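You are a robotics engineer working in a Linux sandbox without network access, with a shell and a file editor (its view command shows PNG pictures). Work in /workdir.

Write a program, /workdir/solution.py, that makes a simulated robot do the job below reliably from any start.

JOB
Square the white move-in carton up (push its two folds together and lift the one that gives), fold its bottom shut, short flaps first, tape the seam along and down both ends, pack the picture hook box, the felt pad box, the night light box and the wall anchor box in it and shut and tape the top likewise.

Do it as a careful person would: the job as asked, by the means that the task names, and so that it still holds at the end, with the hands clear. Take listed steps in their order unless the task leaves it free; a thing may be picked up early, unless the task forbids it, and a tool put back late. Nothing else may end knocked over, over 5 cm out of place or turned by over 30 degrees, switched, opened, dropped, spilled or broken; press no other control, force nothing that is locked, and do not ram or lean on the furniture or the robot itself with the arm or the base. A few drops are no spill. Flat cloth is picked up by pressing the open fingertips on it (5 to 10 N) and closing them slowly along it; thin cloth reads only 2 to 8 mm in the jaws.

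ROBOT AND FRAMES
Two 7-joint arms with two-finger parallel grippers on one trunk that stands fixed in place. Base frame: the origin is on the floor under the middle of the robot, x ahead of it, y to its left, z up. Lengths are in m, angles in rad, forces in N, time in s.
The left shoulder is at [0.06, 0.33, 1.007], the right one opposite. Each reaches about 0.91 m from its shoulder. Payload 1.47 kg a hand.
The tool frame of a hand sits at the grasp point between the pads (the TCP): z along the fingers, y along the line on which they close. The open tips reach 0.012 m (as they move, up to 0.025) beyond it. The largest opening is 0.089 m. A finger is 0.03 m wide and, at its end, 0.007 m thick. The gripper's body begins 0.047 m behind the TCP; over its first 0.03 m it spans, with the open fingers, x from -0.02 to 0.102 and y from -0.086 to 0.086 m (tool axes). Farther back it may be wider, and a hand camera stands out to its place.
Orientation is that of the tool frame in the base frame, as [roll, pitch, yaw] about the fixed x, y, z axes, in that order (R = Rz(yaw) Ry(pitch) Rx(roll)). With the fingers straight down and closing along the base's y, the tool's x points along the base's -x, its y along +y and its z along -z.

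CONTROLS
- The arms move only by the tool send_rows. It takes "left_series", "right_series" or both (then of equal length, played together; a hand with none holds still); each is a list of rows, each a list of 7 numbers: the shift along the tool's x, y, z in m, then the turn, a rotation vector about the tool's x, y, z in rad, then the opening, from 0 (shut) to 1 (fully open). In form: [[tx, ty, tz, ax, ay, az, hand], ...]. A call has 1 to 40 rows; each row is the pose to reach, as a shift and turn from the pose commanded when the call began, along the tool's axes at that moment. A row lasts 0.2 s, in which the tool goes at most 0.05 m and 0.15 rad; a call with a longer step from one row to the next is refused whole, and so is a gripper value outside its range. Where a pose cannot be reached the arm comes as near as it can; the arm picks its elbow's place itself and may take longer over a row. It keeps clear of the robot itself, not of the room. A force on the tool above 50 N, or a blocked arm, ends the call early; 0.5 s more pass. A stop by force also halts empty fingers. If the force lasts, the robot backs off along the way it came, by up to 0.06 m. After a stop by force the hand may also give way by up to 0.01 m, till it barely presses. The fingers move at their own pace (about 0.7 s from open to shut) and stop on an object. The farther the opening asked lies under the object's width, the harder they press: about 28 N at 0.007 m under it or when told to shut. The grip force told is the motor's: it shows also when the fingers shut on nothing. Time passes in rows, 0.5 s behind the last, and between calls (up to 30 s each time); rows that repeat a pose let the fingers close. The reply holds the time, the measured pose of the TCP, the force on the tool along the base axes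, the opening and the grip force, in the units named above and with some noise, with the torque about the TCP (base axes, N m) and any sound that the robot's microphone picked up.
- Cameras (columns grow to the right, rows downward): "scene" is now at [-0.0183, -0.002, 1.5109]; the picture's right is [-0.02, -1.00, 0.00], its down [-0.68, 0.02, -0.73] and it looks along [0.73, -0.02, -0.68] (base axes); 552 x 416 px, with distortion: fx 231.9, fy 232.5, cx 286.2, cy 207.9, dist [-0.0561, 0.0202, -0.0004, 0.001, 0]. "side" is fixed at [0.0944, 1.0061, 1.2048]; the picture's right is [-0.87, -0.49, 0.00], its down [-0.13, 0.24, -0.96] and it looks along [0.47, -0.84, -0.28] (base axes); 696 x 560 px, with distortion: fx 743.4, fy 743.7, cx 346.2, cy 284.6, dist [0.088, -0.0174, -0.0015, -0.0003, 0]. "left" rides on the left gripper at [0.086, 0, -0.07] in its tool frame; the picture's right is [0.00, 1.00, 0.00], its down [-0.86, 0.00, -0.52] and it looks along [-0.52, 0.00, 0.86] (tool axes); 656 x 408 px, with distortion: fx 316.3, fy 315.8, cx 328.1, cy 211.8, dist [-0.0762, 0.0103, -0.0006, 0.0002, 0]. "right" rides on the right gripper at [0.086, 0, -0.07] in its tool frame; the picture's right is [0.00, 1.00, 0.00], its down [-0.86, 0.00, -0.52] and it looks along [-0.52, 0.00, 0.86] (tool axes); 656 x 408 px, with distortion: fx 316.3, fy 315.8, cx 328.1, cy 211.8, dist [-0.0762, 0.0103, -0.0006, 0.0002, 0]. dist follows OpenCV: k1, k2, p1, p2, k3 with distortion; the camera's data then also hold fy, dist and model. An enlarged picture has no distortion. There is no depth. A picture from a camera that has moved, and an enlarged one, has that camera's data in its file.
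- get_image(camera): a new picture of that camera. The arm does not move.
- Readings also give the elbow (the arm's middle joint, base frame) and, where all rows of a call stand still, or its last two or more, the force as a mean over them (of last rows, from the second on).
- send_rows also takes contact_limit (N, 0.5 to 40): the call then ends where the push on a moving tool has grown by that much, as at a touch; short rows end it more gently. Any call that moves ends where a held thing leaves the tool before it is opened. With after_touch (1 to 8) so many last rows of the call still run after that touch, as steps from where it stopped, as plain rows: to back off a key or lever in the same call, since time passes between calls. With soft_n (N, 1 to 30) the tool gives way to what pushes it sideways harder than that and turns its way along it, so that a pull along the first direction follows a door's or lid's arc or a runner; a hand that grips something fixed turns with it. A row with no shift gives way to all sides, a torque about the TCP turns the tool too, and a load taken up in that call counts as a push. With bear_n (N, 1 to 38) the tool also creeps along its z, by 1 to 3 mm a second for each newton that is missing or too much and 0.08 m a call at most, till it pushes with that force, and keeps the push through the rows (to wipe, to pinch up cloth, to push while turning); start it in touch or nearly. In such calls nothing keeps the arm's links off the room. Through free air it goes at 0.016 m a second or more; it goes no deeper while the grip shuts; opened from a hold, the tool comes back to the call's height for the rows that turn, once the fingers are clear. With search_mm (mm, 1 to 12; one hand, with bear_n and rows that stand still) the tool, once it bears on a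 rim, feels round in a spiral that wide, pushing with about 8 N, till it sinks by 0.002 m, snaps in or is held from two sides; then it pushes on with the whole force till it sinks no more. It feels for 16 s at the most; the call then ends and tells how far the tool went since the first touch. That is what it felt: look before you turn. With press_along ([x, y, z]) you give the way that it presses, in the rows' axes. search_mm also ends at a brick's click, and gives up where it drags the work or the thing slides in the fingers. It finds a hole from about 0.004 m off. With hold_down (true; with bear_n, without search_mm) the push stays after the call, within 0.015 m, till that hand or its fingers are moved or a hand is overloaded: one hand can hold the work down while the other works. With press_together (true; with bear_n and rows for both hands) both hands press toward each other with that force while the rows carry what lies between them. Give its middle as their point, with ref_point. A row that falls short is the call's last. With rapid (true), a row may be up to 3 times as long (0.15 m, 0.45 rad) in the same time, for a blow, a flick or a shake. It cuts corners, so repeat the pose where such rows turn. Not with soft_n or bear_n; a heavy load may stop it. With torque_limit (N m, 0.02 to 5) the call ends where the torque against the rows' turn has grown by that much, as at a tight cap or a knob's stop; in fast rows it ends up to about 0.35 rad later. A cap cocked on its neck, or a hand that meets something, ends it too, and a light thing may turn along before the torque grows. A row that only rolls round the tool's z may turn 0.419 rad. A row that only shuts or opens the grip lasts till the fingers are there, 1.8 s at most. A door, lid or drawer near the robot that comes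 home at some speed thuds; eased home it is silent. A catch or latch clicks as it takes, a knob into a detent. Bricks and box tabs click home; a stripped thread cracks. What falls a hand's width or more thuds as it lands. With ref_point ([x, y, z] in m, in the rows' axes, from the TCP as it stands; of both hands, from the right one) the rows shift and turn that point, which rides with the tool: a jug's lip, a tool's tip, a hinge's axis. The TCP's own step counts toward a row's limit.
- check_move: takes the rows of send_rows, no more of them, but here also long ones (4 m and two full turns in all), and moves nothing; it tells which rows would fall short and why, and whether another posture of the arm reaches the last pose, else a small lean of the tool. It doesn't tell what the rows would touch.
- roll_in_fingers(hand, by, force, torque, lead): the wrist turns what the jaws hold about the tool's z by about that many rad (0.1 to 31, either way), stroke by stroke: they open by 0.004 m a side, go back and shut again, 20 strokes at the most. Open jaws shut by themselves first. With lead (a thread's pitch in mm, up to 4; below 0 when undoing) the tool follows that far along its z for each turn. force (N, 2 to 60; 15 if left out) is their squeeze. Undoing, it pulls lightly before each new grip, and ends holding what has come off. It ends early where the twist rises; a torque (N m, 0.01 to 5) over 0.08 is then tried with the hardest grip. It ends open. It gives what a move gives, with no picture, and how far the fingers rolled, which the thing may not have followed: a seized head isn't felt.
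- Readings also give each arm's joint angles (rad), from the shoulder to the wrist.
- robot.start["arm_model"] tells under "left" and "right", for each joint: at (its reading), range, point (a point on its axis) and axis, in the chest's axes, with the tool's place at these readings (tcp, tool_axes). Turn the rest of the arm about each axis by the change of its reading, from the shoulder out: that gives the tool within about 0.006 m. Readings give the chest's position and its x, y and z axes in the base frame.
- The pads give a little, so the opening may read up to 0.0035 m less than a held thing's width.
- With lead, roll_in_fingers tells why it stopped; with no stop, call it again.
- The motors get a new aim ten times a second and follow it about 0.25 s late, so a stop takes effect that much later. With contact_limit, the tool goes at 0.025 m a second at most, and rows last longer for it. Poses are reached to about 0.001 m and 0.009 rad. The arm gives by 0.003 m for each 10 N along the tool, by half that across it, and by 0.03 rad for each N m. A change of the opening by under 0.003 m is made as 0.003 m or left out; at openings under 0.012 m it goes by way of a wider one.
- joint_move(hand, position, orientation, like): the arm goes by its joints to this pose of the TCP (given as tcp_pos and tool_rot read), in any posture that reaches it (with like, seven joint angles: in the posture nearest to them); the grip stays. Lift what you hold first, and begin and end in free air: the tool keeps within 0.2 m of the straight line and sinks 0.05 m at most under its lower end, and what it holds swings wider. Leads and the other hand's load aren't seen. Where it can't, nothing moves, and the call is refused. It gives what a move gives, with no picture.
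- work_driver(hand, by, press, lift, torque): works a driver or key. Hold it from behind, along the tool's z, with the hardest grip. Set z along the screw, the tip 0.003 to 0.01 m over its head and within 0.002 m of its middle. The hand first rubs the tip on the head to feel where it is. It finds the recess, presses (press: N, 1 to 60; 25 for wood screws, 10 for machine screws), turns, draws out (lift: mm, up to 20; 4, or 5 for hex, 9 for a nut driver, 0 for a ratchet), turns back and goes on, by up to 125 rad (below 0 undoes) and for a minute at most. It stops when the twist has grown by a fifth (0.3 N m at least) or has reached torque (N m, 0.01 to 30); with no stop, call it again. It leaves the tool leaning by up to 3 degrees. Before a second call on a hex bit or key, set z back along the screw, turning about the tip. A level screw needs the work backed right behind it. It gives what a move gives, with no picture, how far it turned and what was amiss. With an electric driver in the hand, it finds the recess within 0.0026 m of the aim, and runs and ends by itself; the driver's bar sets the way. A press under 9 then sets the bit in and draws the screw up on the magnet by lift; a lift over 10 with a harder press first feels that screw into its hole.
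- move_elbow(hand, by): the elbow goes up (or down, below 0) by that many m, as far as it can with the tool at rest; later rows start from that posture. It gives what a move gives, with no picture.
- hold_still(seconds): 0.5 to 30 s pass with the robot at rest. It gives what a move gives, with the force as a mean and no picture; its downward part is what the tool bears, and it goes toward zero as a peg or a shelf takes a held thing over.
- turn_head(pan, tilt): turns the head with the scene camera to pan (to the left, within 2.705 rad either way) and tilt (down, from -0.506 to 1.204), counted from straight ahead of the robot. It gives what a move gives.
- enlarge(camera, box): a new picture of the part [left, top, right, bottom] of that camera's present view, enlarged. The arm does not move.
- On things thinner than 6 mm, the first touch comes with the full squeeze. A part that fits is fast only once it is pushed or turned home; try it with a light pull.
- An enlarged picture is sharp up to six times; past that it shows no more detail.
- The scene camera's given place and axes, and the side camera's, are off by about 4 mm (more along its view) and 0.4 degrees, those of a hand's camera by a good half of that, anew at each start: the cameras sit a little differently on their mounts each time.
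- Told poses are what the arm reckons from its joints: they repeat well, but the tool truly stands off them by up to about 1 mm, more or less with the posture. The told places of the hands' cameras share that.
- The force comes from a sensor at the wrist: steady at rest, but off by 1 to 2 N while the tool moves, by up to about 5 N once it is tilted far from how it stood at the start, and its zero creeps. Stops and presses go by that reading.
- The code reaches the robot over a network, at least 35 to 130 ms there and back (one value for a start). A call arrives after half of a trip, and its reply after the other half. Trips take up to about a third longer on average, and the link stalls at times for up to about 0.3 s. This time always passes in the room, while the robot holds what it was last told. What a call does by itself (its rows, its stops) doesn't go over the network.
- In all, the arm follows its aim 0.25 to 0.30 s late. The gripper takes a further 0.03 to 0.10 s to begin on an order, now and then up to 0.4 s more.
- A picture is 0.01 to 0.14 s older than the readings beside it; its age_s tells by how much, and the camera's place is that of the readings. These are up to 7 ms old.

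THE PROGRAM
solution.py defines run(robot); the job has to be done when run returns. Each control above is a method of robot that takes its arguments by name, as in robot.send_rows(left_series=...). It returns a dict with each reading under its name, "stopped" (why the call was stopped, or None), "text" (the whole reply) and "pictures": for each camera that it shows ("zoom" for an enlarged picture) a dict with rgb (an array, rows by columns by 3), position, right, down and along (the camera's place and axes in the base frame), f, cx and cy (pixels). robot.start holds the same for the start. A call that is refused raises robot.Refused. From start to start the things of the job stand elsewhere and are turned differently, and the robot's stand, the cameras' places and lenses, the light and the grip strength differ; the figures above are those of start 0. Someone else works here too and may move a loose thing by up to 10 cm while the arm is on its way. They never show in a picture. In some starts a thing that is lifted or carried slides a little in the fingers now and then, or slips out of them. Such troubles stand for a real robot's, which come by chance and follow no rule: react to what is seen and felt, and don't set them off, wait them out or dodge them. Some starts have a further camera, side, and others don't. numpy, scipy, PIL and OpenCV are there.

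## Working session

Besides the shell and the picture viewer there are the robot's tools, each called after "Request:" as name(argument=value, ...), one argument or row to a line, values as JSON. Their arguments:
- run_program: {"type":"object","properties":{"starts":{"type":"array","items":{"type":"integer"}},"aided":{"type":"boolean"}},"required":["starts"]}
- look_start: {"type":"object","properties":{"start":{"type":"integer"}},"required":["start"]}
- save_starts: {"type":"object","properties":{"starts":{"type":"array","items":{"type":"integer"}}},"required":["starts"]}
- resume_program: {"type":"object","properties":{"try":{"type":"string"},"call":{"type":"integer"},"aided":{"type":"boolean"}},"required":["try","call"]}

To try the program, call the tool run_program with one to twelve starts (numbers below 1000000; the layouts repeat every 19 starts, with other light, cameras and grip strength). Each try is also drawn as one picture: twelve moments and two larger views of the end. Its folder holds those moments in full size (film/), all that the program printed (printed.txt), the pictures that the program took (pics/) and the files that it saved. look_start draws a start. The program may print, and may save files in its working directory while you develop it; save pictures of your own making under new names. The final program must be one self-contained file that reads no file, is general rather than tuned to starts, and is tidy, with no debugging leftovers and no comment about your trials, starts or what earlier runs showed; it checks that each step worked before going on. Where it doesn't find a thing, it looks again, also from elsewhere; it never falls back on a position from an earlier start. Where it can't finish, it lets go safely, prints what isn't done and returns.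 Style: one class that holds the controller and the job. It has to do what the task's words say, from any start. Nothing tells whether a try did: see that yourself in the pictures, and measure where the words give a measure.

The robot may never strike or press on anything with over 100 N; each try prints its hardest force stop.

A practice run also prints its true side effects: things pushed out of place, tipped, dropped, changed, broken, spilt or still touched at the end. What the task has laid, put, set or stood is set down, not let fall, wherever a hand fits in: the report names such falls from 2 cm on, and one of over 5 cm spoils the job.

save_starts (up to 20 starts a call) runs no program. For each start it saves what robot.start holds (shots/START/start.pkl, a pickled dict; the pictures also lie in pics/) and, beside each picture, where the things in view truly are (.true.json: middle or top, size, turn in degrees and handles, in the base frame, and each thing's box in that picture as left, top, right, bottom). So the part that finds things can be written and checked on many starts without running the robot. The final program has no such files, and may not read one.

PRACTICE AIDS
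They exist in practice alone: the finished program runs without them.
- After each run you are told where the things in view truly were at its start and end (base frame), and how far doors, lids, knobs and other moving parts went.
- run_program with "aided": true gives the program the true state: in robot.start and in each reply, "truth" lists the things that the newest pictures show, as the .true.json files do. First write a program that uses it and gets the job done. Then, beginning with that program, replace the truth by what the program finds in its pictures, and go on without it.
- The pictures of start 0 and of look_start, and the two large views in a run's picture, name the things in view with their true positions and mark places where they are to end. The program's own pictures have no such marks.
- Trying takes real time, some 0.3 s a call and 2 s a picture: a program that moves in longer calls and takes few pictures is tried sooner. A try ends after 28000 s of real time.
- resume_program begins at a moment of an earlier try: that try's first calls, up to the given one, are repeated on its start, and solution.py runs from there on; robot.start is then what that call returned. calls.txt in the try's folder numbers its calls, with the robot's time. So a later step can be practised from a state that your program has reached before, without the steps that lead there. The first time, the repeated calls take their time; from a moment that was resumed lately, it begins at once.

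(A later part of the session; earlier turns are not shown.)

Request:
run_program(
  starts=[78,79,80,81,82,83,84,85,86,87,88,92],
)

```text
start 78: the program ran to its end; ended at 1101 s after 559 calls; force stops 0; side effects: none; picture: runs/087_start78/film.png
truly, at the start (base frame, m): white move-in carton middle [0.688, -0.151, 0.742], turned -96.0 degrees; picture hook box middle [0.672, 0.096, 0.766], turned 56.0 degrees; white move-in carton inside top [0.644, -0.146, 0.818], turned -96.0 degrees; felt pad box middle [0.738, 0.192, 0.763], turned 56.0 degrees; night light box middle [0.59, 0.153, 0.768], turned 56.0 degrees; wall anchor box middle [0.655, 0.248, 0.765], turned 56.0 degrees; spares board middle [0.664, 0.172, 0.744], turned 56.0 degrees; white move-in carton front bottom flap middle [0.6, -0.141, 0.742], turned to 0.0 degrees (shut 90.0, open 0.0); white move-in carton left bottom flap middle [0.608, -0.106, 0.748], turned to 0.0 degrees (shut 90.0, open 0.0); white move-in carton back bottom flap middle [0.583, -0.29, 0.751], turned to 0.0 degrees (shut 90.0, open 0.0); white move-in carton right bottom flap middle [0.583, -0.325, 0.744], turned to -0.0 degrees (shut 90.0, open 0.0); white move-in carton left wall middle [0.692, -0.116, 0.748], turned to 2.0 degrees (shut 90.0, open 0.0); white move-in carton back wall middle [0.671, -0.3, 0.751], turned to 178.0 degrees (shut 90.0, open 0.0); white move-in carton right wall middle [0.667, -0.335, 0.744], turned to 2.0 degrees (shut 90.0, open 0.0)
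truly, at the end (base frame, m): white move-in carton middle [0.606, -0.216, 0.792], turned 162.0 degrees; picture hook box middle [0.673, -0.171, 0.764], turned 72.0 degrees; white move-in carton inside top [0.63, -0.143, 0.748], turned 162.0 degrees; felt pad box middle [0.603, -0.152, 0.76], turned -106.0 degrees; night light box middle [0.673, -0.172, 0.8], turned 72.0 degrees; wall anchor box middle [0.61, -0.15, 0.79], turned -106.0 degrees
truly, parts that move: white move-in carton front bottom flap turns from 90 (shut) to 0 (open) degrees: 0 at the start, -0.5 to 90.4 on the way, 90 at the end; white move-in carton left bottom flap turns from 90 (shut) to 0 (open) degrees: 0 at the start, 0 to 155.4 on the way, 89.7 at the end; white move-in carton back bottom flap turns from 90 (shut) to 0 (open) degrees: 0 at the start, -1.5 to 90.4 on the way, 90 at the end; white move-in carton right bottom flap turns from 90 (shut) to 0 (open) degrees: -0 at the start, -0 to 152.8 on the way, 89.7 at the end; white move-in carton left wall turns from 90 (shut) to 0 (open) degrees: 2 at the start, 2 to 135 on the way, 87.6 at the end; white move-in carton back wall turns from 90 (shut) to 0 (open) degrees: 178 at the start, 45 to 178 on the way, 92.4 at the end; white move-in carton right wall turns from 90 (shut) to 0 (open) degrees: 2 at the start, 2 to 135 on the way, 87.6 at the end; white move-in carton back top flap turns from 90 (shut) to 0 (open) degrees: 0 at the start, -58.8 to 90.5 on the way, 90.3 at the end
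Trouble: the gun's roller does not meet the carton
The carton is packed and taped.

start 79: the program ran to its end; ended at 959 s after 490 calls; force stops 0; side effects: none; picture: runs/087_start79/film.png
truly, at the start (base frame, m): picture hook box middle [0.651, 0.128, 0.766], turned -91.0 degrees; white move-in carton inside top [0.553, -0.322, 0.818], turned -79.0 degrees; felt pad box middle [0.649, 0.012, 0.763], turned -91.0 degrees; night light box middle [0.751, 0.125, 0.768], turned -91.0 degrees; wall anchor box middle [0.749, 0.009, 0.765], turned -91.0 degrees; white move-in carton left bottom flap middle [0.507, -0.295, 0.748], turned to 0.0 degrees (shut 90.0, open 0.0); white move-in carton front bottom flap middle [0.509, -0.33, 0.742], turned to 0.0 degrees (shut 90.0, open 0.0); white move-in carton left wall middle [0.59, -0.279, 0.748], turned to 2.0 degrees (shut 90.0, open 0.0); white move-in carton back bottom flap middle [0.538, -0.477, 0.751], turned to 0.0 degrees (shut 90.0, open 0.0); white move-in carton right bottom flap middle [0.548, -0.511, 0.744], turned to -0.0 degrees (shut 90.0, open 0.0); white move-in carton back wall middle [0.625, -0.46, 0.751], turned to 178.0 degrees (shut 90.0, open 0.0); white move-in carton left top flap middle [0.673, -0.263, 0.748], turned to 0.0 degrees (shut 90.0, open 0.0); white move-in carton front top flap middle [0.684, -0.296, 0.742], turned to 0.0 degrees (shut 90.0, open 0.0); white move-in carton right wall middle [0.631, -0.495, 0.744], turned to 2.0 degrees (shut 90.0, open 0.0); white move-in carton back top flap middle [0.712, -0.444, 0.751], turned to 0.0 degrees (shut 90.0, open 0.0); white move-in carton right top flap middle [0.715, -0.479, 0.744], turned to -0.0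 degrees (shut 90.0, open 0.0)
truly, at the end (base frame, m): white move-in carton middle [0.593, -0.266, 0.792], turned 166.0 degrees; picture hook box middle [0.651, -0.222, 0.764], turned -104.0 degrees; white move-in carton inside top [0.611, -0.192, 0.748], turned 166.0 degrees; felt pad box middle [0.585, -0.205, 0.76], turned -102.0 degrees; night light box middle [0.658, -0.224, 0.8], turned -102.0 degrees; wall anchor box middle [0.589, -0.208, 0.79], turned 77.0 degrees
truly, parts that move: white move-in carton left bottom flap turns from 90 (shut) to 0 (open) degrees: 0 at the start, 0 to 156.6 on the way, 89.7 at the end; white move-in carton front bottom flap turns from 90 (shut) to 0 (open) degrees: 0 at the start, -0.5 to 90.5 on the way, 90 at the end; white move-in carton left wall turns from 90 (shut) to 0 (open) degrees: 2 at the start, 2 to 135 on the way, 88.4 at the end; white move-in carton back bottom flap turns from 90 (shut) to 0 (open) degrees: 0 at the start, -1.5 to 90.4 on the way, 90 at the end; white move-in carton right bottom flap turns from 90 (shut) to 0 (open) degrees: -0 at the start, -0 to 151.2 on the way, 89.7 at the end; white move-in carton back wall turns from 90 (shut) to 0 (open) degrees: 178 at the start, 45 to 178 on the way, 91.6 at the end; white move-in carton left top flap turns from 90 (shut) to 0 (open) degrees: 0 at the start, 0 to 104.6 on the way, 90 at the end; white move-in carton front top flap turns from 90 (shut) to 0 (open) degrees: 0 at the start, -108.5 to 90.3 on the way, 90.3 at the end
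The carton is packed and taped.

start 80: the program ran to its end; ended at 945 s after 479 calls; force stops 0; side effects: none; picture: runs/087_start80/film.png
truly, at the start (base frame, m): white move-in carton middle [0.628, -0.256, 0.742], turned -120.0 degrees; picture hook box middle [0.729, 0.182, 0.766], turned 109.0 degrees; white move-in carton inside top [0.59, -0.234, 0.818], turned -120.0 degrees; felt pad box middle [0.691, 0.292, 0.763], turned 109.0 degrees; night light box middle [0.635, 0.149, 0.768], turned 109.0 degrees; wall anchor box middle [0.596, 0.258, 0.765], turned 109.0 degrees; white move-in carton back bottom flap middle [0.476, -0.342, 0.751], turned to 0.0 degrees (shut 90.0, open 0.0); white move-in carton right bottom flap middle [0.462, -0.374, 0.744], turned to -0.0 degrees (shut 90.0, open 0.0); white move-in carton front bottom flap middle [0.552, -0.212, 0.742], turned to 0.0 degrees (shut 90.0, open 0.0); white move-in carton left bottom flap middle [0.573, -0.183, 0.748], turned to 0.0 degrees (shut 90.0, open 0.0); white move-in carton back wall middle [0.553, -0.386, 0.751], turned to 178.0 degrees (shut 90.0, open 0.0); white move-in carton left wall middle [0.646, -0.226, 0.748], turned to 2.0 degrees (shut 90.0, open 0.0); white move-in carton back top flap middle [0.63, -0.431, 0.751], turned to 0.0 degrees (shut 90.0, open 0.0); white move-in carton front top flap middle [0.705, -0.301, 0.742], turned to 0.0 degrees (shut 90.0, open 0.0); white move-in carton left top flap middle [0.72, -0.269, 0.748], turned to 0.0 degrees (shut 90.0, open 0.0)
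truly, at the end (base frame, m): white move-in carton middle [0.592, -0.226, 0.792], turned 162.0 degrees; picture hook box middle [0.657, -0.186, 0.764], turned 72.0 degrees; white move-in carton inside top [0.615, -0.153, 0.748], turned 162.0 degrees; felt pad box middle [0.59, -0.163, 0.76], turned 73.0 degrees; night light box middle [0.658, -0.186, 0.8], turned 72.0 degrees; wall anchor box middle [0.592, -0.163, 0.79], turned 73.0 degrees; red tape gun middle [0.618, -0.573, 0.769], turned -14.0 degrees
truly, parts that move: white move-in carton back bottom flap turns from 90 (shut) to 0 (open) degrees: 0 at the start, -1.5 to 90.4 on the way, 90 at the end; white move-in carton right bottom flap turns from 90 (shut) to 0 (open) degrees: -0 at the start, -0 to 149.7 on the way, 89.7 at the end; white move-in carton front bottom flap turns from 90 (shut) to 0 (open) degrees: 0 at the start, -0.8 to 90.4 on the way, 90 at the end; white move-in carton left bottom flap turns from 90 (shut) to 0 (open) degrees: 0 at the start, 0 to 154 on the way, 89.7 at the end; white move-in carton back wall turns from 90 (shut) to 0 (open) degrees: 178 at the start, 45 to 178 on the way, 92.1 at the end; white move-in carton left wall turns from 90 (shut) to 0 (open) degrees: 2 at the start, 2 to 135 on the way, 87.9 at the end; white move-in carton back top flap turns from 90 (shut) to 0 (open) degrees: 0 at the start, -58.6 to 90.8 on the way, 90.3 at the end; white move-in carton front top flap turns from 90 (shut) to 0 (open) degrees: 0 at the start, -108.7 to 90.3 on the way, 90.3 at the end
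The carton is packed and taped.

start 81: the program ran to its end; ended at 1023 s after 492 calls; force stops 0; side effects: none; picture: runs/087_start81/film.png
truly, at the start (base frame, m): white move-in carton middle [0.635, -0.15, 0.742], turned -87.0 degrees; picture hook box middle [0.794, 0.209, 0.766], turned -127.0 degrees; white move-in carton inside top [0.591, -0.152, 0.818], turned -87.0 degrees; felt pad box middle [0.724, 0.117, 0.763], turned -127.0 degrees; night light box middle [0.874, 0.149, 0.768], turned -127.0 degrees; wall anchor box middle [0.804, 0.056, 0.765], turned -127.0 degrees; white move-in carton back bottom flap middle [0.554, -0.304, 0.751], turned to 0.0 degrees (shut 90.0, open 0.0); white move-in carton back wall middle [0.643, -0.3, 0.751], turned to 178.0 degrees (shut 90.0, open 0.0); white move-in carton front bottom flap middle [0.547, -0.154, 0.742], turned to 0.0 degrees (shut 90.0, open 0.0); white move-in carton left bottom flap middle [0.549, -0.119, 0.748], turned to 0.0 degrees (shut 90.0, open 0.0); white move-in carton back top flap middle [0.731, -0.295, 0.751], turned to 0.0 degrees (shut 90.0, open 0.0); white move-in carton left wall middle [0.634, -0.115, 0.748], turned to 2.0 degrees (shut 90.0, open 0.0); spares board middle [0.799, 0.133, 0.744], turned -127.0 degrees; white move-in carton front top flap middle [0.724, -0.145, 0.742], turned to 0.0 degrees (shut 90.0, open 0.0); white move-in carton left top flap middle [0.718, -0.111, 0.748], turned to 0.0 degrees (shut 90.0, open 0.0)
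truly, at the end (base frame, m): white move-in carton middle [0.615, -0.23, 0.792], turned 163.0 degrees; picture hook box middle [0.675, -0.184, 0.764], turned 73.0 degrees; white move-in carton inside top [0.637, -0.157, 0.748], turned 163.0 degrees; felt pad box middle [0.61, -0.163, 0.76], turned 74.0 degrees; night light box middle [0.684, -0.19, 0.8], turned 72.0 degrees; wall anchor box middle [0.61, -0.167, 0.79], turned 74.0 degrees
truly, parts that move: white move-in carton back bottom flap turns from 90 (shut) to 0 (open) degrees: 0 at the start, -1.5 to 90.3 on the way, 90 at the end; white move-in carton back wall turns from 90 (shut) to 0 (open) degrees: 178 at the start, 45 to 178 on the way, 92.4 at the end; white move-in carton front bottom flap turns from 90 (shut) to 0 (open) degrees: 0 at the start, -0.7 to 90.4 on the way, 90 at the end; white move-in carton left bottom flap turns from 90 (shut) to 0 (open) degrees: 0 at the start, 0 to 161.1 on the way, 89.7 at the end; white move-in carton back top flap turns from 90 (shut) to 0 (open) degrees: 0 at the start, -58.8 to 90.9 on the way, 90.3 at the end; white move-in carton left wall turns from 90 (shut) to 0 (open) degrees: 2 at the start, 2 to 135 on the way, 87.6 at the end; white move-in carton front top flap turns from 90 (shut) to 0 (open) degrees: 0 at the start, -109.2 to 90.3 on the way, 90.3 at the end; white move-in carton left top flap turns from 90 (shut) to 0 (open) degrees: 0 at the start, 0 to 104.7 on the way, 90 at the end
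The carton is packed and taped.

start 82: the program ran to its end; ended at 919 s after 454 calls; force stops 0; side effects: none; picture: runs/087_start82/film.png
truly, at the start (base frame, m): white move-in carton middle [0.666, -0.107, 0.742], turned -107.0 degrees; picture hook box middle [0.506, 0.244, 0.766], turned -17.0 degrees; white move-in carton inside top [0.624, -0.094, 0.818], turned -107.0 degrees; felt pad box middle [0.617, 0.21, 0.763], turned -17.0 degrees; night light box middle [0.536, 0.34, 0.768], turned -17.0 degrees; wall anchor box middle [0.647, 0.305, 0.765], turned -17.0 degrees; spares board middle [0.577, 0.275, 0.744], turned -17.0 degrees; white move-in carton back bottom flap middle [0.537, -0.224, 0.751], turned to 0.0 degrees (shut 90.0, open 0.0); white move-in carton right bottom flap middle [0.531, -0.259, 0.744], turned to -0.0 degrees (shut 90.0, open 0.0); white move-in carton front bottom flap middle [0.581, -0.081, 0.742], turned to 0.0 degrees (shut 90.0, open 0.0); white move-in carton back wall middle [0.622, -0.25, 0.751], turned to 178.0 degrees (shut 90.0, open 0.0); white move-in carton left bottom flap middle [0.595, -0.048, 0.748], turned to 0.0 degrees (shut 90.0, open 0.0); white move-in carton left wall middle [0.677, -0.073, 0.748], turned to 2.0 degrees (shut 90.0, open 0.0); white move-in carton back top flap middle [0.707, -0.276, 0.751], turned to 0.0 degrees (shut 90.0, open 0.0); white move-in carton front top flap middle [0.751, -0.133, 0.742], turned to 0.0 degrees (shut 90.0, open 0.0); white move-in carton left top flap middle [0.758, -0.098, 0.748], turned to 0.0 degrees (shut 90.0, open 0.0)
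truly, at the end (base frame, m): white move-in carton middle [0.613, -0.231, 0.792], turned 163.0 degrees; picture hook box middle [0.676, -0.188, 0.764], turned -106.0 degrees; white move-in carton inside top [0.636, -0.158, 0.748], turned 163.0 degrees; felt pad box middle [0.606, -0.171, 0.76], turned -106.0 degrees; night light box middle [0.676, -0.192, 0.8], turned -107.0 degrees; wall anchor box middle [0.612, -0.17, 0.79], turned -106.0 degrees; red tape gun middle [0.649, -0.517, 0.769], turned 21.0 degrees
truly, parts that move: white move-in carton back bottom flap turns from 90 (shut) to 0 (open) degrees: 0 at the start, -1.5 to 90.4 on the way, 90 at the end; white move-in carton right bottom flap turns from 90 (shut) to 0 (open) degrees: -0 at the start, -0 to 150.9 on the way, 89.7 at the end; white move-in carton front bottom flap turns from 90 (shut) to 0 (open) degrees: 0 at the start, -0.2 to 90.5 on the way, 90 at the end; white move-in carton back wall turns from 90 (shut) to 0 (open) degrees: 178 at the start, 45 to 178 on the way, 92 at the end; white move-in carton left bottom flap turns from 90 (shut) to 0 (open) degrees: 0 at the start, 0 to 157.4 on the way, 89.7 at the end; white move-in carton left wall turns from 90 (shut) to 0 (open) degrees: 2 at the start, 2 to 135 on the way, 88 at the end; white move-in carton back top flap turns from 90 (shut) to 0 (open) degrees: 0 at the start, -58.8 to 90.9 on the way, 90.3 at the end; white move-in carton front top flap turns from 90 (shut) to 0 (open) degrees: 0 at the start, -108.5 to 90.3 on the way, 90.3 at the end
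The carton is packed and taped.

start 83: the program ran to its end; ended at 907 s after 462 calls; force stops 0; side effects: none; picture: runs/087_start83/film.png
truly, at the start (base frame, m): white move-in carton middle [0.632, -0.18, 0.742], turned -96.0 degrees; picture hook box middle [0.693, 0.198, 0.766], turned 173.0 degrees; white move-in carton inside top [0.588, -0.175, 0.818], turned -96.0 degrees; felt pad box middle [0.577, 0.211, 0.763], turned 173.0 degrees; night light box middle [0.681, 0.099, 0.768], turned 173.0 degrees; wall anchor box middle [0.566, 0.112, 0.765], turned 173.0 degrees; white move-in carton left bottom flap middle [0.551, -0.136, 0.748], turned to 0.0 degrees (shut 90.0, open 0.0); white move-in carton front bottom flap middle [0.544, -0.171, 0.742], turned to 0.0 degrees (shut 90.0, open 0.0); spares board middle [0.629, 0.155, 0.744], turned 173.0 degrees; white move-in carton back bottom flap middle [0.529, -0.32, 0.751], turned to 0.0 degrees (shut 90.0, open 0.0); white move-in carton left wall middle [0.636, -0.145, 0.748], turned to 2.0 degrees (shut 90.0, open 0.0); white move-in carton right bottom flap middle [0.53, -0.355, 0.744], turned to -0.0 degrees (shut 90.0, open 0.0); white move-in carton back wall middle [0.618, -0.329, 0.751], turned to 178.0 degrees (shut 90.0, open 0.0); white move-in carton right wall middle [0.614, -0.364, 0.744], turned to 2.0 degrees (shut 90.0, open 0.0); white move-in carton left top flap middle [0.72, -0.153, 0.748], turned to 0.0 degrees (shut 90.0, open 0.0); white move-in carton front top flap middle [0.721, -0.188, 0.742], turned to 0.0 degrees (shut 90.0, open 0.0)
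truly, at the end (base frame, m): white move-in carton middle [0.594, -0.22, 0.792], turned 161.0 degrees; picture hook box middle [0.659, -0.182, 0.764], turned 71.0 degrees; white move-in carton inside top [0.619, -0.147, 0.748], turned 161.0 degrees; felt pad box middle [0.589, -0.161, 0.76], turned 72.0 degrees; night light box middle [0.665, -0.184, 0.8], turned 70.0 degrees; wall anchor box middle [0.597, -0.16, 0.79], turned -108.0 degrees; red tape gun middle [0.581, -0.527, 0.769], turned -1.0 degrees
truly, parts that move: white move-in carton left bottom flap turns from 90 (shut) to 0 (open) degrees: 0 at the start, 0 to 152.4 on the way, 89.7 at the end; white move-in carton front bottom flap turns from 90 (shut) to 0 (open) degrees: 0 at the start, 0 to 90.4 on the way, 90 at the end; white move-in carton back bottom flap turns from 90 (shut) to 0 (open) degrees: 0 at the start, -1.5 to 90.4 on the way, 90 at the end; white move-in carton left wall turns from 90 (shut) to 0 (open) degrees: 2 at the start, 2 to 135 on the way, 88.2 at the end; white move-in carton right bottom flap turns from 90 (shut) to 0 (open) degrees: -0 at the start, -0 to 151.3 on the way, 89.7 at the end; white move-in carton back wall turns from 90 (shut) to 0 (open) degrees: 178 at the start, 45 to 178 on the way, 91.8 at the end; white move-in carton right wall turns from 90 (shut) to 0 (open) degrees: 2 at the start, 2 to 135 on the way, 88.2 at the end; white move-in carton left top flap turns from 90 (shut) to 0 (open) degrees: 0 at the start, 0 to 104.5 on the way, 90 at the end
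The carton is packed and taped.

start 84: the program ran to its end; ended at 956 s after 479 calls; force stops 0; side effects: none; picture: runs/087_start84/film.png
truly, at the start (base frame, m): white move-in carton middle [0.69, -0.18, 0.742], turned -90.0 degrees; picture hook box middle [0.639, 0.158, 0.766], turned 39.0 degrees; white move-in carton inside top [0.645, -0.18, 0.818], turned -90.0 degrees; felt pad box middle [0.73, 0.23, 0.763], turned 39.0 degrees; night light box middle [0.577, 0.235, 0.768], turned 39.0 degrees; wall anchor box middle [0.667, 0.308, 0.765], turned 39.0 degrees; white move-in carton left bottom flap middle [0.605, -0.145, 0.748], turned to 0.0 degrees (shut 90.0, open 0.0); white move-in carton front bottom flap middle [0.601, -0.18, 0.742], turned to 0.0 degrees (shut 90.0, open 0.0); white move-in carton back bottom flap middle [0.601, -0.33, 0.751], turned to 0.0 degrees (shut 90.0, open 0.0); white move-in carton left wall middle [0.69, -0.145, 0.748], turned to 2.0 degrees (shut 90.0, open 0.0); spares board middle [0.653, 0.233, 0.744], turned 39.0 degrees; white move-in carton right bottom flap middle [0.605, -0.365, 0.744], turned to -0.0 degrees (shut 90.0, open 0.0); white move-in carton back wall middle [0.69, -0.33, 0.751], turned to 178.0 degrees (shut 90.0, open 0.0)
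truly, at the end (base frame, m): white move-in carton middle [0.613, -0.225, 0.792], turned 163.0 degrees; picture hook box middle [0.678, -0.184, 0.764], turned -105.0 degrees; white move-in carton inside top [0.636, -0.151, 0.748], turned 163.0 degrees; felt pad box middle [0.611, -0.166, 0.76], turned -106.0 degrees; night light box middle [0.678, -0.191, 0.8], turned -107.0 degrees; wall anchor box middle [0.615, -0.164, 0.79], turned -106.0 degrees
truly, parts that move: white move-in carton left bottom flap turns from 90 (shut) to 0 (open) degrees: 0 at the start, 0 to 156.3 on the way, 89.7 at the end; white move-in carton front bottom flap turns from 90 (shut) to 0 (open) degrees: 0 at the start, -0.2 to 90.5 on the way, 90 at the end; white move-in carton back bottom flap turns from 90 (shut) to 0 (open) degrees: 0 at the start, -0.5 to 90.4 on the way, 90 at the end; white move-in carton left wall turns from 90 (shut) to 0 (open) degrees: 2 at the start, 2 to 135 on the way, 88.3 at the end; white move-in carton right bottom flap turns from 90 (shut) to 0 (open) degrees: -0 at the start, -0 to 151.9 on the way, 89.7 at the end; white move-in carton back wall turns from 90 (shut) to 0 (open) degrees: 178 at the start, 45 to 178 on the way, 91.7 at the end; white move-in carton back top flap turns from 90 (shut) to 0 (open) degrees: 0 at the start, -58.6 to 90.7 on the way, 90.3 at the end; white move-in carton front top flap turns from 90 (shut) to 0 (open) degrees: 0 at the start, -108.7 to 90.3 on the way, 90.3 at the end
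The carton is packed and taped.

start 85: the program ran to its end; ended at 1249 s after 643 calls; force stops 0; side effects: ct tee was pushed out of place; picture: runs/087_start85/film.png
truly, at the start (base frame, m): white move-in carton middle [0.645, -0.233, 0.742], turned -100.0 degrees; picture hook box middle [0.69, 0.113, 0.766], turned -175.0 degrees; white move-in carton inside top [0.601, -0.226, 0.818], turned -100.0 degrees; felt pad box middle [0.575, 0.103, 0.763], turned -175.0 degrees; night light box middle [0.699, 0.014, 0.768], turned -175.0 degrees; wall anchor box middle [0.583, 0.004, 0.765], turned -175.0 degrees; white move-in carton back bottom flap middle [0.532, -0.366, 0.751], turned to 0.0 degrees (shut 90.0, open 0.0); white move-in carton right bottom flap middle [0.53, -0.401, 0.744], turned to -0.0 degrees (shut 90.0, open 0.0); white move-in carton back wall middle [0.62, -0.381, 0.751], turned to 178.0 degrees (shut 90.0, open 0.0); white move-in carton front bottom flap middle [0.557, -0.218, 0.742], turned to 0.0 degrees (shut 90.0, open 0.0); red tape gun middle [0.586, -0.562, 0.769], turned 7.0 degrees; white move-in carton left bottom flap middle [0.567, -0.184, 0.748], turned to 0.0 degrees (shut 90.0, open 0.0); white move-in carton back top flap middle [0.707, -0.396, 0.751], turned to 0.0 degrees (shut 90.0, open 0.0); white move-in carton left wall middle [0.651, -0.199, 0.748], turned to 2.0 degrees (shut 90.0, open 0.0); white move-in carton front top flap middle [0.733, -0.248, 0.742], turned to 0.0 degrees (shut 90.0, open 0.0); white move-in carton left top flap middle [0.735, -0.213, 0.748], turned to 0.0 degrees (shut 90.0, open 0.0)
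truly, at the end (base frame, m): white move-in carton middle [0.58, -0.287, 0.792], turned 165.0 degrees; picture hook box middle [0.644, -0.241, 0.764], turned 75.0 degrees; white move-in carton inside top [0.6, -0.212, 0.748], turned 165.0 degrees; felt pad box middle [0.574, -0.222, 0.76], turned 76.0 degrees; night light box middle [0.645, -0.242, 0.8], turned 75.0 degrees; wall anchor box middle [0.579, -0.223, 0.79], turned -104.0 degrees
truly, parts that move: white move-in carton back bottom flap turns from 90 (shut) to 0 (open) degrees: 0 at the start, -1.5 to 90.4 on the way, 90 at the end; white move-in carton right bottom flap turns from 90 (shut) to 0 (open) degrees: -0 at the start, -0 to 149.7 on the way, 89.7 at the end; white move-in carton back wall turns from 90 (shut) to 0 (open) degrees: 178 at the start, 45 to 178 on the way, 92 at the end; white move-in carton front bottom flap turns from 90 (shut) to 0 (open) degrees: 0 at the start, 0 to 90.4 on the way, 90 at the end; white move-in carton left bottom flap turns from 90 (shut) to 0 (open) degrees: 0 at the start, 0 to 156.4 on the way, 89.7 at the end; white move-in carton back top flap turns from 90 (shut) to 0 (open) degrees: 0 at the start, -59.1 to 90.8 on the way, 52.7 at the end; white move-in carton left wall turns from 90 (shut) to 0 (open) degrees: 2 at the start, 2 to 135 on the way, 88 at the end; white move-in carton front top flap turns from 90 (shut) to 0 (open) degrees: 0 at the start, -108.9 to 90.3 on the way, 45.7 at the end
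Trouble: the tape gun has slipped in the right hand
Trouble: the tape gun is not to be seen
Trouble: the tape gun is not to be seen
Trouble: the tape gun is not to be seen
Trouble: the tape gun is not to be seen
Trouble: the tape gun is not to be seen
Trouble: the tape gun is not to be seen
Not done: shutting and taping the top.

start 86: the program ran to its end; ended at 982 s after 483 calls; force stops 0; side effects: none; picture: runs/087_start86/film.png
truly, at the start (base frame, m): white move-in carton middle [0.655, -0.277, 0.742], turned -106.0 degrees; picture hook box middle [0.63, 0.131, 0.766], turned 78.0 degrees; white move-in carton inside top [0.612, -0.265, 0.818], turned -106.0 degrees; felt pad box middle [0.655, 0.245, 0.763], turned 78.0 degrees; night light box middle [0.533, 0.152, 0.768], turned 78.0 degrees; wall anchor box middle [0.557, 0.266, 0.765], turned 78.0 degrees; white move-in carton back bottom flap middle [0.528, -0.396, 0.751], turned to 0.0 degrees (shut 90.0, open 0.0); white move-in carton front bottom flap middle [0.569, -0.252, 0.742], turned to 0.0 degrees (shut 90.0, open 0.0); white move-in carton left bottom flap middle [0.583, -0.22, 0.748], turned to 0.0 degrees (shut 90.0, open 0.0); white move-in carton right bottom flap middle [0.522, -0.431, 0.744], turned to -0.0 degrees (shut 90.0, open 0.0); white move-in carton back wall middle [0.613, -0.421, 0.751], turned to 178.0 degrees (shut 90.0, open 0.0); white move-in carton left wall middle [0.664, -0.243, 0.748], turned to 2.0 degrees (shut 90.0, open 0.0); white move-in carton right wall middle [0.603, -0.455, 0.744], turned to 2.0 degrees (shut 90.0, open 0.0); white move-in carton back top flap middle [0.698, -0.446, 0.751], turned to 0.0 degrees (shut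 90.0, open 0.0); white move-in carton front top flap middle [0.74, -0.302, 0.742], turned to 0.0 degrees (shut 90.0, open 0.0); white move-in carton left top flap middle [0.746, -0.267, 0.748], turned to 0.0 degrees (shut 90.0, open 0.0)
truly, at the end (base frame, m): white move-in carton middle [0.604, -0.224, 0.792], turned 162.0 degrees; picture hook box middle [0.667, -0.184, 0.764], turned 73.0 degrees; white move-in carton inside top [0.628, -0.151, 0.748], turned 162.0 degrees; felt pad box middle [0.6, -0.162, 0.76], turned -107.0 degrees; night light box middle [0.669, -0.186, 0.8], turned 71.0 degrees; wall anchor box middle [0.603, -0.164, 0.79], turned 72.0 degrees; red tape gun middle [0.674, -0.623, 0.769], turned 7.0 degrees
truly, parts that move: white move-in carton back bottom flap turns from 90 (shut) to 0 (open) degrees: 0 at the start, -1.5 to 90.4 on the way, 90 at the end; white move-in carton front bottom flap turns from 90 (shut) to 0 (open) degrees: 0 at the start, -0.1 to 90.4 on the way, 90 at the end; white move-in carton left bottom flap turns from 90 (shut) to 0 (open) degrees: 0 at the start, 0 to 159.4 on the way, 89.7 at the end; white move-in carton right bottom flap turns from 90 (shut) to 0 (open) degrees: -0 at the start, -0 to 150.2 on the way, 89.7 at the end; white move-in carton back wall turns from 90 (shut) to 0 (open) degrees: 178 at the start, 45 to 178 on the way, 92.1 at the end; white move-in carton left wall turns from 90 (shut) to 0 (open) degrees: 2 at the start, 2 to 135 on the way, 87.9 at the end; white move-in carton right wall turns from 90 (shut) to 0 (open) degrees: 2 at the start, 2 to 135 on the way, 87.9 at the end; white move-in carton back top flap turns from 90 (shut) to 0 (open) degrees: 0 at the start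, -58.7 to 90.8 on the way, 90.3 at the end
The carton is packed and taped.

start 87: the program ran to its end; ended at 1165 s after 574 calls; force stops 0; side effects: none; picture: runs/087_start87/film.png
truly, at the start (base frame, m): white move-in carton middle [0.59, -0.28, 0.742], turned -90.0 degrees; picture hook box middle [0.538, 0.032, 0.766], turned -79.0 degrees; white move-in carton inside top [0.545, -0.28, 0.818], turned -90.0 degrees; felt pad box middle [0.559, -0.082, 0.763], turned -79.0 degrees; night light box middle [0.636, 0.05, 0.768], turned -79.0 degrees; wall anchor box middle [0.657, -0.064, 0.765], turned -79.0 degrees; white move-in carton back bottom flap middle [0.501, -0.43, 0.751], turned to 0.0 degrees (shut 90.0, open 0.0); white move-in carton right bottom flap middle [0.505, -0.465, 0.744], turned to -0.0 degrees (shut 90.0, open 0.0); white move-in carton back wall middle [0.59, -0.43, 0.751], turned to 178.0 degrees (shut 90.0, open 0.0); white move-in carton right wall middle [0.59, -0.465, 0.744], turned to 2.0 degrees (shut 90.0, open 0.0); white move-in carton front bottom flap middle [0.501, -0.28, 0.742], turned to 0.0 degrees (shut 90.0, open 0.0); spares board middle [0.598, -0.016, 0.744], turned -79.0 degrees; white move-in carton left bottom flap middle [0.505, -0.245, 0.748], turned to 0.0 degrees (shut 90.0, open 0.0); white move-in carton back top flap middle [0.679, -0.43, 0.751], turned to 0.0 degrees (shut 90.0, open 0.0); white move-in carton left wall middle [0.59, -0.245, 0.748], turned to 2.0 degrees (shut 90.0, open 0.0); red tape gun middle [0.6, -0.62, 0.769], turned 15.0 degrees
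truly, at the end (base frame, m): white move-in carton middle [0.553, -0.358, 0.792], turned 165.0 degrees; picture hook box middle [0.612, -0.315, 0.764], turned -105.0 degrees; white move-in carton inside top [0.573, -0.283, 0.748], turned 165.0 degrees; felt pad box middle [0.548, -0.293, 0.76], turned -104.0 degrees; night light box middle [0.62, -0.315, 0.8], turned -104.0 degrees; wall anchor box middle [0.549, -0.291, 0.79], turned -104.0 degrees; red tape gun middle [0.599, -0.618, 0.769], turned 15.0 degrees; white move-in carton front top flap middle [0.563, -0.321, 0.843], turned to 90.2 degrees (shut 90.0, open 0.0)
truly, parts that move: white move-in carton back bottom flap turns from 90 (shut) to 0 (open) degrees: 0 at the start, -1.5 to 90.4 on the way, 90 at the end; white move-in carton right bottom flap turns from 90 (shut) to 0 (open) degrees: -0 at the start, -0 to 149.9 on the way, 89.7 at the end; white move-in carton back wall turns from 90 (shut) to 0 (open) degrees: 178 at the start, 45 to 178 on the way, 92 at the end; white move-in carton right wall turns from 90 (shut) to 0 (open) degrees: 2 at the start, 2 to 135 on the way, 88 at the end; white move-in carton front bottom flap turns from 90 (shut) to 0 (open) degrees: 0 at the start, -0.1 to 90.5 on the way, 90 at the end; white move-in carton left bottom flap turns from 90 (shut) to 0 (open) degrees: 0 at the start, 0 to 157.5 on the way, 89.7 at the end; white move-in carton back top flap turns from 90 (shut) to 0 (open) degrees: 0 at the start, -59 to 90.6 on the way, 90.2 at the end; white move-in carton left wall turns from 90 (shut) to 0 (open) degrees: 2 at the start, 2 to 135 on the way, 88 at the end
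Trouble: the tape does not lie all along the seam
The carton is packed and taped.

start 88: the program ran to its end; ended at 931 s after 475 calls; force stops 0; side effects: none; picture: runs/087_start88/film.png
truly, at the start (base frame, m): white move-in carton middle [0.59, -0.28, 0.742], turned -90.0 degrees; picture hook box middle [0.62, 0.228, 0.766], turned -90.0 degrees; white move-in carton inside top [0.545, -0.28, 0.818], turned -90.0 degrees; felt pad box middle [0.62, 0.112, 0.763], turned -90.0 degrees; night light box middle [0.72, 0.228, 0.768], turned -90.0 degrees; wall anchor box middle [0.72, 0.112, 0.765], turned -90.0 degrees; white move-in carton left bottom flap middle [0.505, -0.245, 0.748], turned to 0.0 degrees (shut 90.0, open 0.0); white move-in carton front bottom flap middle [0.501, -0.28, 0.742], turned to 0.0 degrees (shut 90.0, open 0.0); white move-in carton left wall middle [0.59, -0.245, 0.748], turned to 2.0 degrees (shut 90.0, open 0.0); white move-in carton back bottom flap middle [0.501, -0.43, 0.751], turned to 0.0 degrees (shut 90.0, open 0.0); white move-in carton left top flap middle [0.675, -0.245, 0.748], turned to 0.0 degrees (shut 90.0, open 0.0); white move-in carton right bottom flap middle [0.505, -0.465, 0.744], turned to -0.0 degrees (shut 90.0, open 0.0); white move-in carton back wall middle [0.59, -0.43, 0.751], turned to 178.0 degrees (shut 90.0, open 0.0); white move-in carton front top flap middle [0.679, -0.28, 0.742], turned to 0.0 degrees (shut 90.0, open 0.0)
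truly, at the end (base frame, m): white move-in carton middle [0.565, -0.196, 0.792], turned 154.0 degrees; picture hook box middle [0.628, -0.167, 0.764], turned -116.0 degrees; white move-in carton inside top [0.599, -0.128, 0.748], turned 154.0 degrees; felt pad box middle [0.568, -0.136, 0.76], turned -116.0 degrees; night light box middle [0.636, -0.169, 0.8], turned -117.0 degrees; wall anchor box middle [0.572, -0.137, 0.79], turned -117.0 degrees; red tape gun middle [0.619, -0.625, 0.769], turned 0.0 degrees
truly, parts that move: white move-in carton left bottom flap turns from 90 (shut) to 0 (open) degrees: 0 at the start, 0 to 151.8 on the way, 89.7 at the end; white move-in carton front bottom flap turns from 90 (shut) to 0 (open) degrees: 0 at the start, 0 to 90.4 on the way, 90 at the end; white move-in carton left wall turns from 90 (shut) to 0 (open) degrees: 2 at the start, 2 to 135 on the way, 87.9 at the end; white move-in carton back bottom flap turns from 90 (shut) to 0 (open) degrees: 0 at the start, -1.5 to 90.4 on the way, 90 at the end; white move-in carton left top flap turns from 90 (shut) to 0 (open) degrees: 0 at the start, 0 to 104.6 on the way, 90 at the end; white move-in carton right bottom flap turns from 90 (shut) to 0 (open) degrees: -0 at the start, -0 to 155.8 on the way, 89.7 at the end; white move-in carton back wall turns from 90 (shut) to 0 (open) degrees: 178 at the start, 45 to 178 on the way, 92.1 at the end; white move-in carton front top flap turns from 90 (shut) to 0 (open) degrees: 0 at the start, -109.2 to 90.3 on the way, 90.3 at the end
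The carton is packed and taped.

start 92: the program ran to its end; ended at 902 s after 458 calls; force stops 0; side effects: none; picture: runs/087_start92/film.png
truly, at the start (base frame, m): white move-in carton middle [0.625, -0.072, 0.742], turned -79.0 degrees; picture hook box middle [0.588, 0.306, 0.766], turned -56.0 degrees; white move-in carton inside top [0.581, -0.08, 0.818], turned -79.0 degrees; felt pad box middle [0.653, 0.21, 0.763], turned -56.0 degrees; night light box middle [0.67, 0.362, 0.768], turned -56.0 degrees; wall anchor box middle [0.736, 0.267, 0.765], turned -56.0 degrees; white move-in carton left bottom flap middle [0.535, -0.054, 0.748], turned to 0.0 degrees (shut 90.0, open 0.0); white move-in carton front bottom flap middle [0.538, -0.089, 0.742], turned to 0.0 degrees (shut 90.0, open 0.0); white move-in carton back bottom flap middle [0.566, -0.236, 0.751], turned to 0.0 degrees (shut 90.0, open 0.0); white move-in carton right bottom flap middle [0.577, -0.27, 0.744], turned to -0.0 degrees (shut 90.0, open 0.0); white move-in carton left wall middle [0.619, -0.038, 0.748], turned to 2.0 degrees (shut 90.0, open 0.0); white move-in carton back wall middle [0.654, -0.219, 0.751], turned to 178.0 degrees (shut 90.0, open 0.0)
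truly, at the end (base frame, m): white move-in carton middle [0.617, -0.23, 0.792], turned 162.0 degrees; picture hook box middle [0.678, -0.192, 0.764], turned -106.0 degrees; white move-in carton inside top [0.64, -0.157, 0.748], turned 162.0 degrees; felt pad box middle [0.611, -0.172, 0.76], turned -107.0 degrees; night light box middle [0.686, -0.192, 0.8], turned -107.0 degrees; wall anchor box middle [0.618, -0.172, 0.79], turned -107.0 degrees
truly, parts that move: white move-in carton left bottom flap turns from 90 (shut) to 0 (open) degrees: 0 at the start, 0 to 154.7 on the way, 89.7 at the end; white move-in carton front bottom flap turns from 90 (shut) to 0 (open) degrees: 0 at the start, 0 to 90.4 on the way, 90 at the end; white move-in carton back bottom flap turns from 90 (shut) to 0 (open) degrees: 0 at the start, -1.5 to 90.4 on the way, 90 at the end; white move-in carton right bottom flap turns from 90 (shut) to 0 (open) degrees: -0 at the start, -0 to 151 on the way, 89.7 at the end; white move-in carton left wall turns from 90 (shut) to 0 (open) degrees: 2 at the start, 2 to 135 on the way, 88.3 at the end; white move-in carton back wall turns from 90 (shut) to 0 (open) degrees: 178 at the start, 45 to 178 on the way, 91.7 at the end; white move-in carton right wall turns from 90 (shut) to 0 (open) degrees: 2 at the start, 2 to 135 on the way, 88.3 at the end; white move-in carton back top flap turns from 90 (shut) to 0 (open) degrees: 0 at the start, -58.8 to 91 on the way, 90.3 at the end
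The carton is packed and taped.
```

```bash
cd /workdir; for s in 85 78 87; do echo "# $s"; awk '$4!="send_rows"{printf "%s:%d:%s ", $1,$2,substr($4,1,4)}' runs/087_start$s/calls.txt | tr ' ' '\n' | awk -F: '$2>235 && $2<470' | tr '\n' ' '; echo; ls runs/087_start$s/pics | grep png | awk -F_ '$1>125 && $1<260' | tr '\n' ' '; echo; done
```

```text
# 85
109:243:hold 113:255:enla 115:260:enla 141:305:get_ 145:311:get_ 146:311:enla 149:321:get_ 151:323:get_ 181:355:get_ 205:399:join 207:406:hold 211:413:enla 212:413:enla 213:413:enla 216:420:enla 226:442:enla 229:449:enla 
129_zoom.png 132_zoom.png 141_zoom.png 144_zoom.png 173_right.png 177_right.png 178_zoom.png 182_right.png 184_right.png 215_right.png 248_zoom.png 249_zoom.png 250_zoom.png 253_zoom.png 
# 78
101:249:enla 103:255:enla 129:303:get_ 133:312:get_ 134:312:enla 137:323:get_ 139:325:get_ 169:360:get_ 198:426:join 199:426:enla 200:426:enla 201:427:enla 202:427:enla 204:432:enla 213:455:join 214:455:enla 216:460:enla 
129_zoom.png 131_zoom.png 160_right.png 165_right.png 166_zoom.png 169_right.png 171_right.png 203_right.png 236_zoom.png 237_zoom.png 238_zoom.png 239_zoom.png 241_zoom.png 252_zoom.png 255_zoom.png 
# 87
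100:238:hold 104:250:enla 107:259:enla 132:307:get_ 136:314:get_ 137:314:enla 139:317:enla 141:318:enla 144:329:get_ 146:331:get_ 171:365:get_ 194:412:join 201:432:enla 202:432:enla 203:432:enla 207:440:enla 217:464:enla 
133_zoom.png 137_zoom.png 165_right.png 169_right.png 170_zoom.png 172_zoom.png 174_zoom.png 178_right.png 180_right.png 207_right.png 240_zoom.png 241_zoom.png 242_zoom.png 246_zoom.png 257_zoom.png 
```

View /workdir/runs/087_start85/film.png

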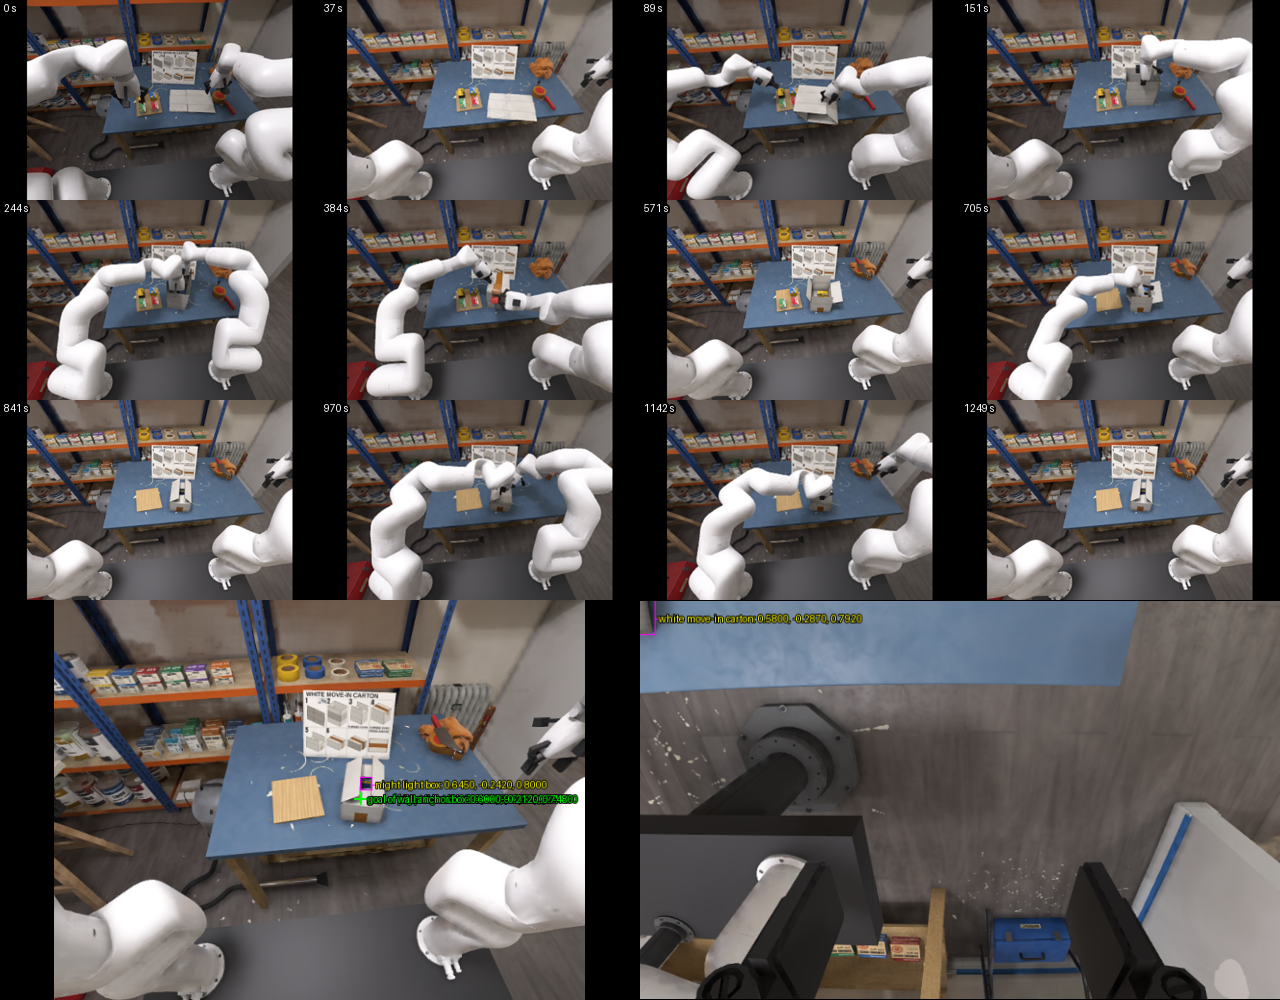

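```bash
cd /workdir && ls | head -80 && ls tries 2>/dev/null | tail -30; cmp solution.py v/final_086.py && echo same; wc -l solution.py
```

```text
__pycache__
a.sh
build.sh
cam.py
dry.py
e.py
ed.py
exp1.py
g.py
g1.py
g2.py
ih.py
jumps.py
kin.py
l.sh
lay.pkl
lib.py
lib0.py
m.sh
mont.py
p.sh
p1.py
p2.py
pics
plan.py
roll2.py
rolls.pkl
rolls.py
runs
shots
solution.py
src
src_064
src_077
src_079
src_083
start0
steps.txt
summ.py
t.py
tabs.py
v
same
1716 solution.py
```

```bash
cd /workdir && cat mont.py; cat a.sh; cat l.sh; cat build.sh
```

```text
import sys
from PIL import Image
def mont(files,out,cols,scale=1.0,crop=None):
    ims=[Image.open(f).convert('RGB') for f in files]
    if crop: ims=[i.crop(crop) for i in ims]
    ims=[i.resize((int(i.width*scale),int(i.height*scale)),Image.LANCZOS) for i in ims]
    w=max(i.width for i in ims);h=max(i.height for i in ims)
    rows=(len(ims)+cols-1)//cols
    M=Image.new('RGB',(w*cols,h*rows))
    for k,i in enumerate(ims): M.paste(i,((k%cols)*w,(k//cols)*h))
    M.save(out)
if __name__=='__main__':
    mont(sys.argv[4:],sys.argv[1],int(sys.argv[2]),float(sys.argv[3]))
#!/bin/bash
# a.sh [run-number] : l.sh for every start of a run
n=${1:-$(ls /workdir/runs | sort | tail -1 | cut -c1-3)}
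for d in $(ls /workdir/runs | grep "^$n" | sort -V); do d2=/workdir/runs/$d; echo "## $d"
sed -n "/${S:-.}/,\$p" $d2/log.txt | grep -E "${G:-.}" | ( [ -n "$A" ] && cat || grep -vE '^[0-9]+ ([LR][-0-9.,]+ F-?[01]\.[0-9],-?[01]\.[0-9],-?[01]\.[0-9] )*\| $' ) | sed -E 's/stopped in row ([0-9]+) \((.).* hand\): the held thing left.*measured one/LEFT-TOOL \2/' | cut -c1-${W:-230} | tail -${N:-100}; done
#!/bin/bash
# l.sh [run-number] : log of a run (N= tail lines, G= grep, A=1 all lines, S=start regex)
d=$(ls -d /workdir/runs/${1:-}* | sort | tail -1); echo $d
sed -n "/${S:-.}/,\$p" $d/log.txt | grep -E "${G:-.}" | ( [ -n "$A" ] && cat || grep -vE '^[0-9]+ ([LR][-0-9.,]+ F-?[01]\.[0-9],-?[01]\.[0-9],-?[01]\.[0-9] )*\| $' ) | sed -E 's/stopped in row ([0-9]+) \((.).* hand\): the held thing left.*measured one/LEFT-TOOL \2/' | cut -c1-${W:-230} | tail -${N:-100}
#!/bin/bash
# build.sh                       -> final solution.py
# build.sh STATE step step ...   -> dev solution.py (STATE = - or run:name)
cd /workdir
if [ $# = 0 ]; then cat src/[a-y]_*.py > solution.py; else
  st=$1; shift
  [ "$st" = - ] && st="" || st=$(ls /workdir/runs/${st%%:*}*/state_*${st##*:}*.pkl | head -1)
  cat src/[a-z]_*.py e.py > solution.py
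  python3 - "$st" "$@" >> solution.py <<'PY'
import sys
print('STATE=%r\nSTEPS=%r'%(sys.argv[1],sys.argv[2:]))
PY
  [ -n "$st" ] && grep -h "=== $(basename $st .pkl | cut -c7-)" $(dirname $st)/log.txt
fi
python3 -m py_compile solution.py
```

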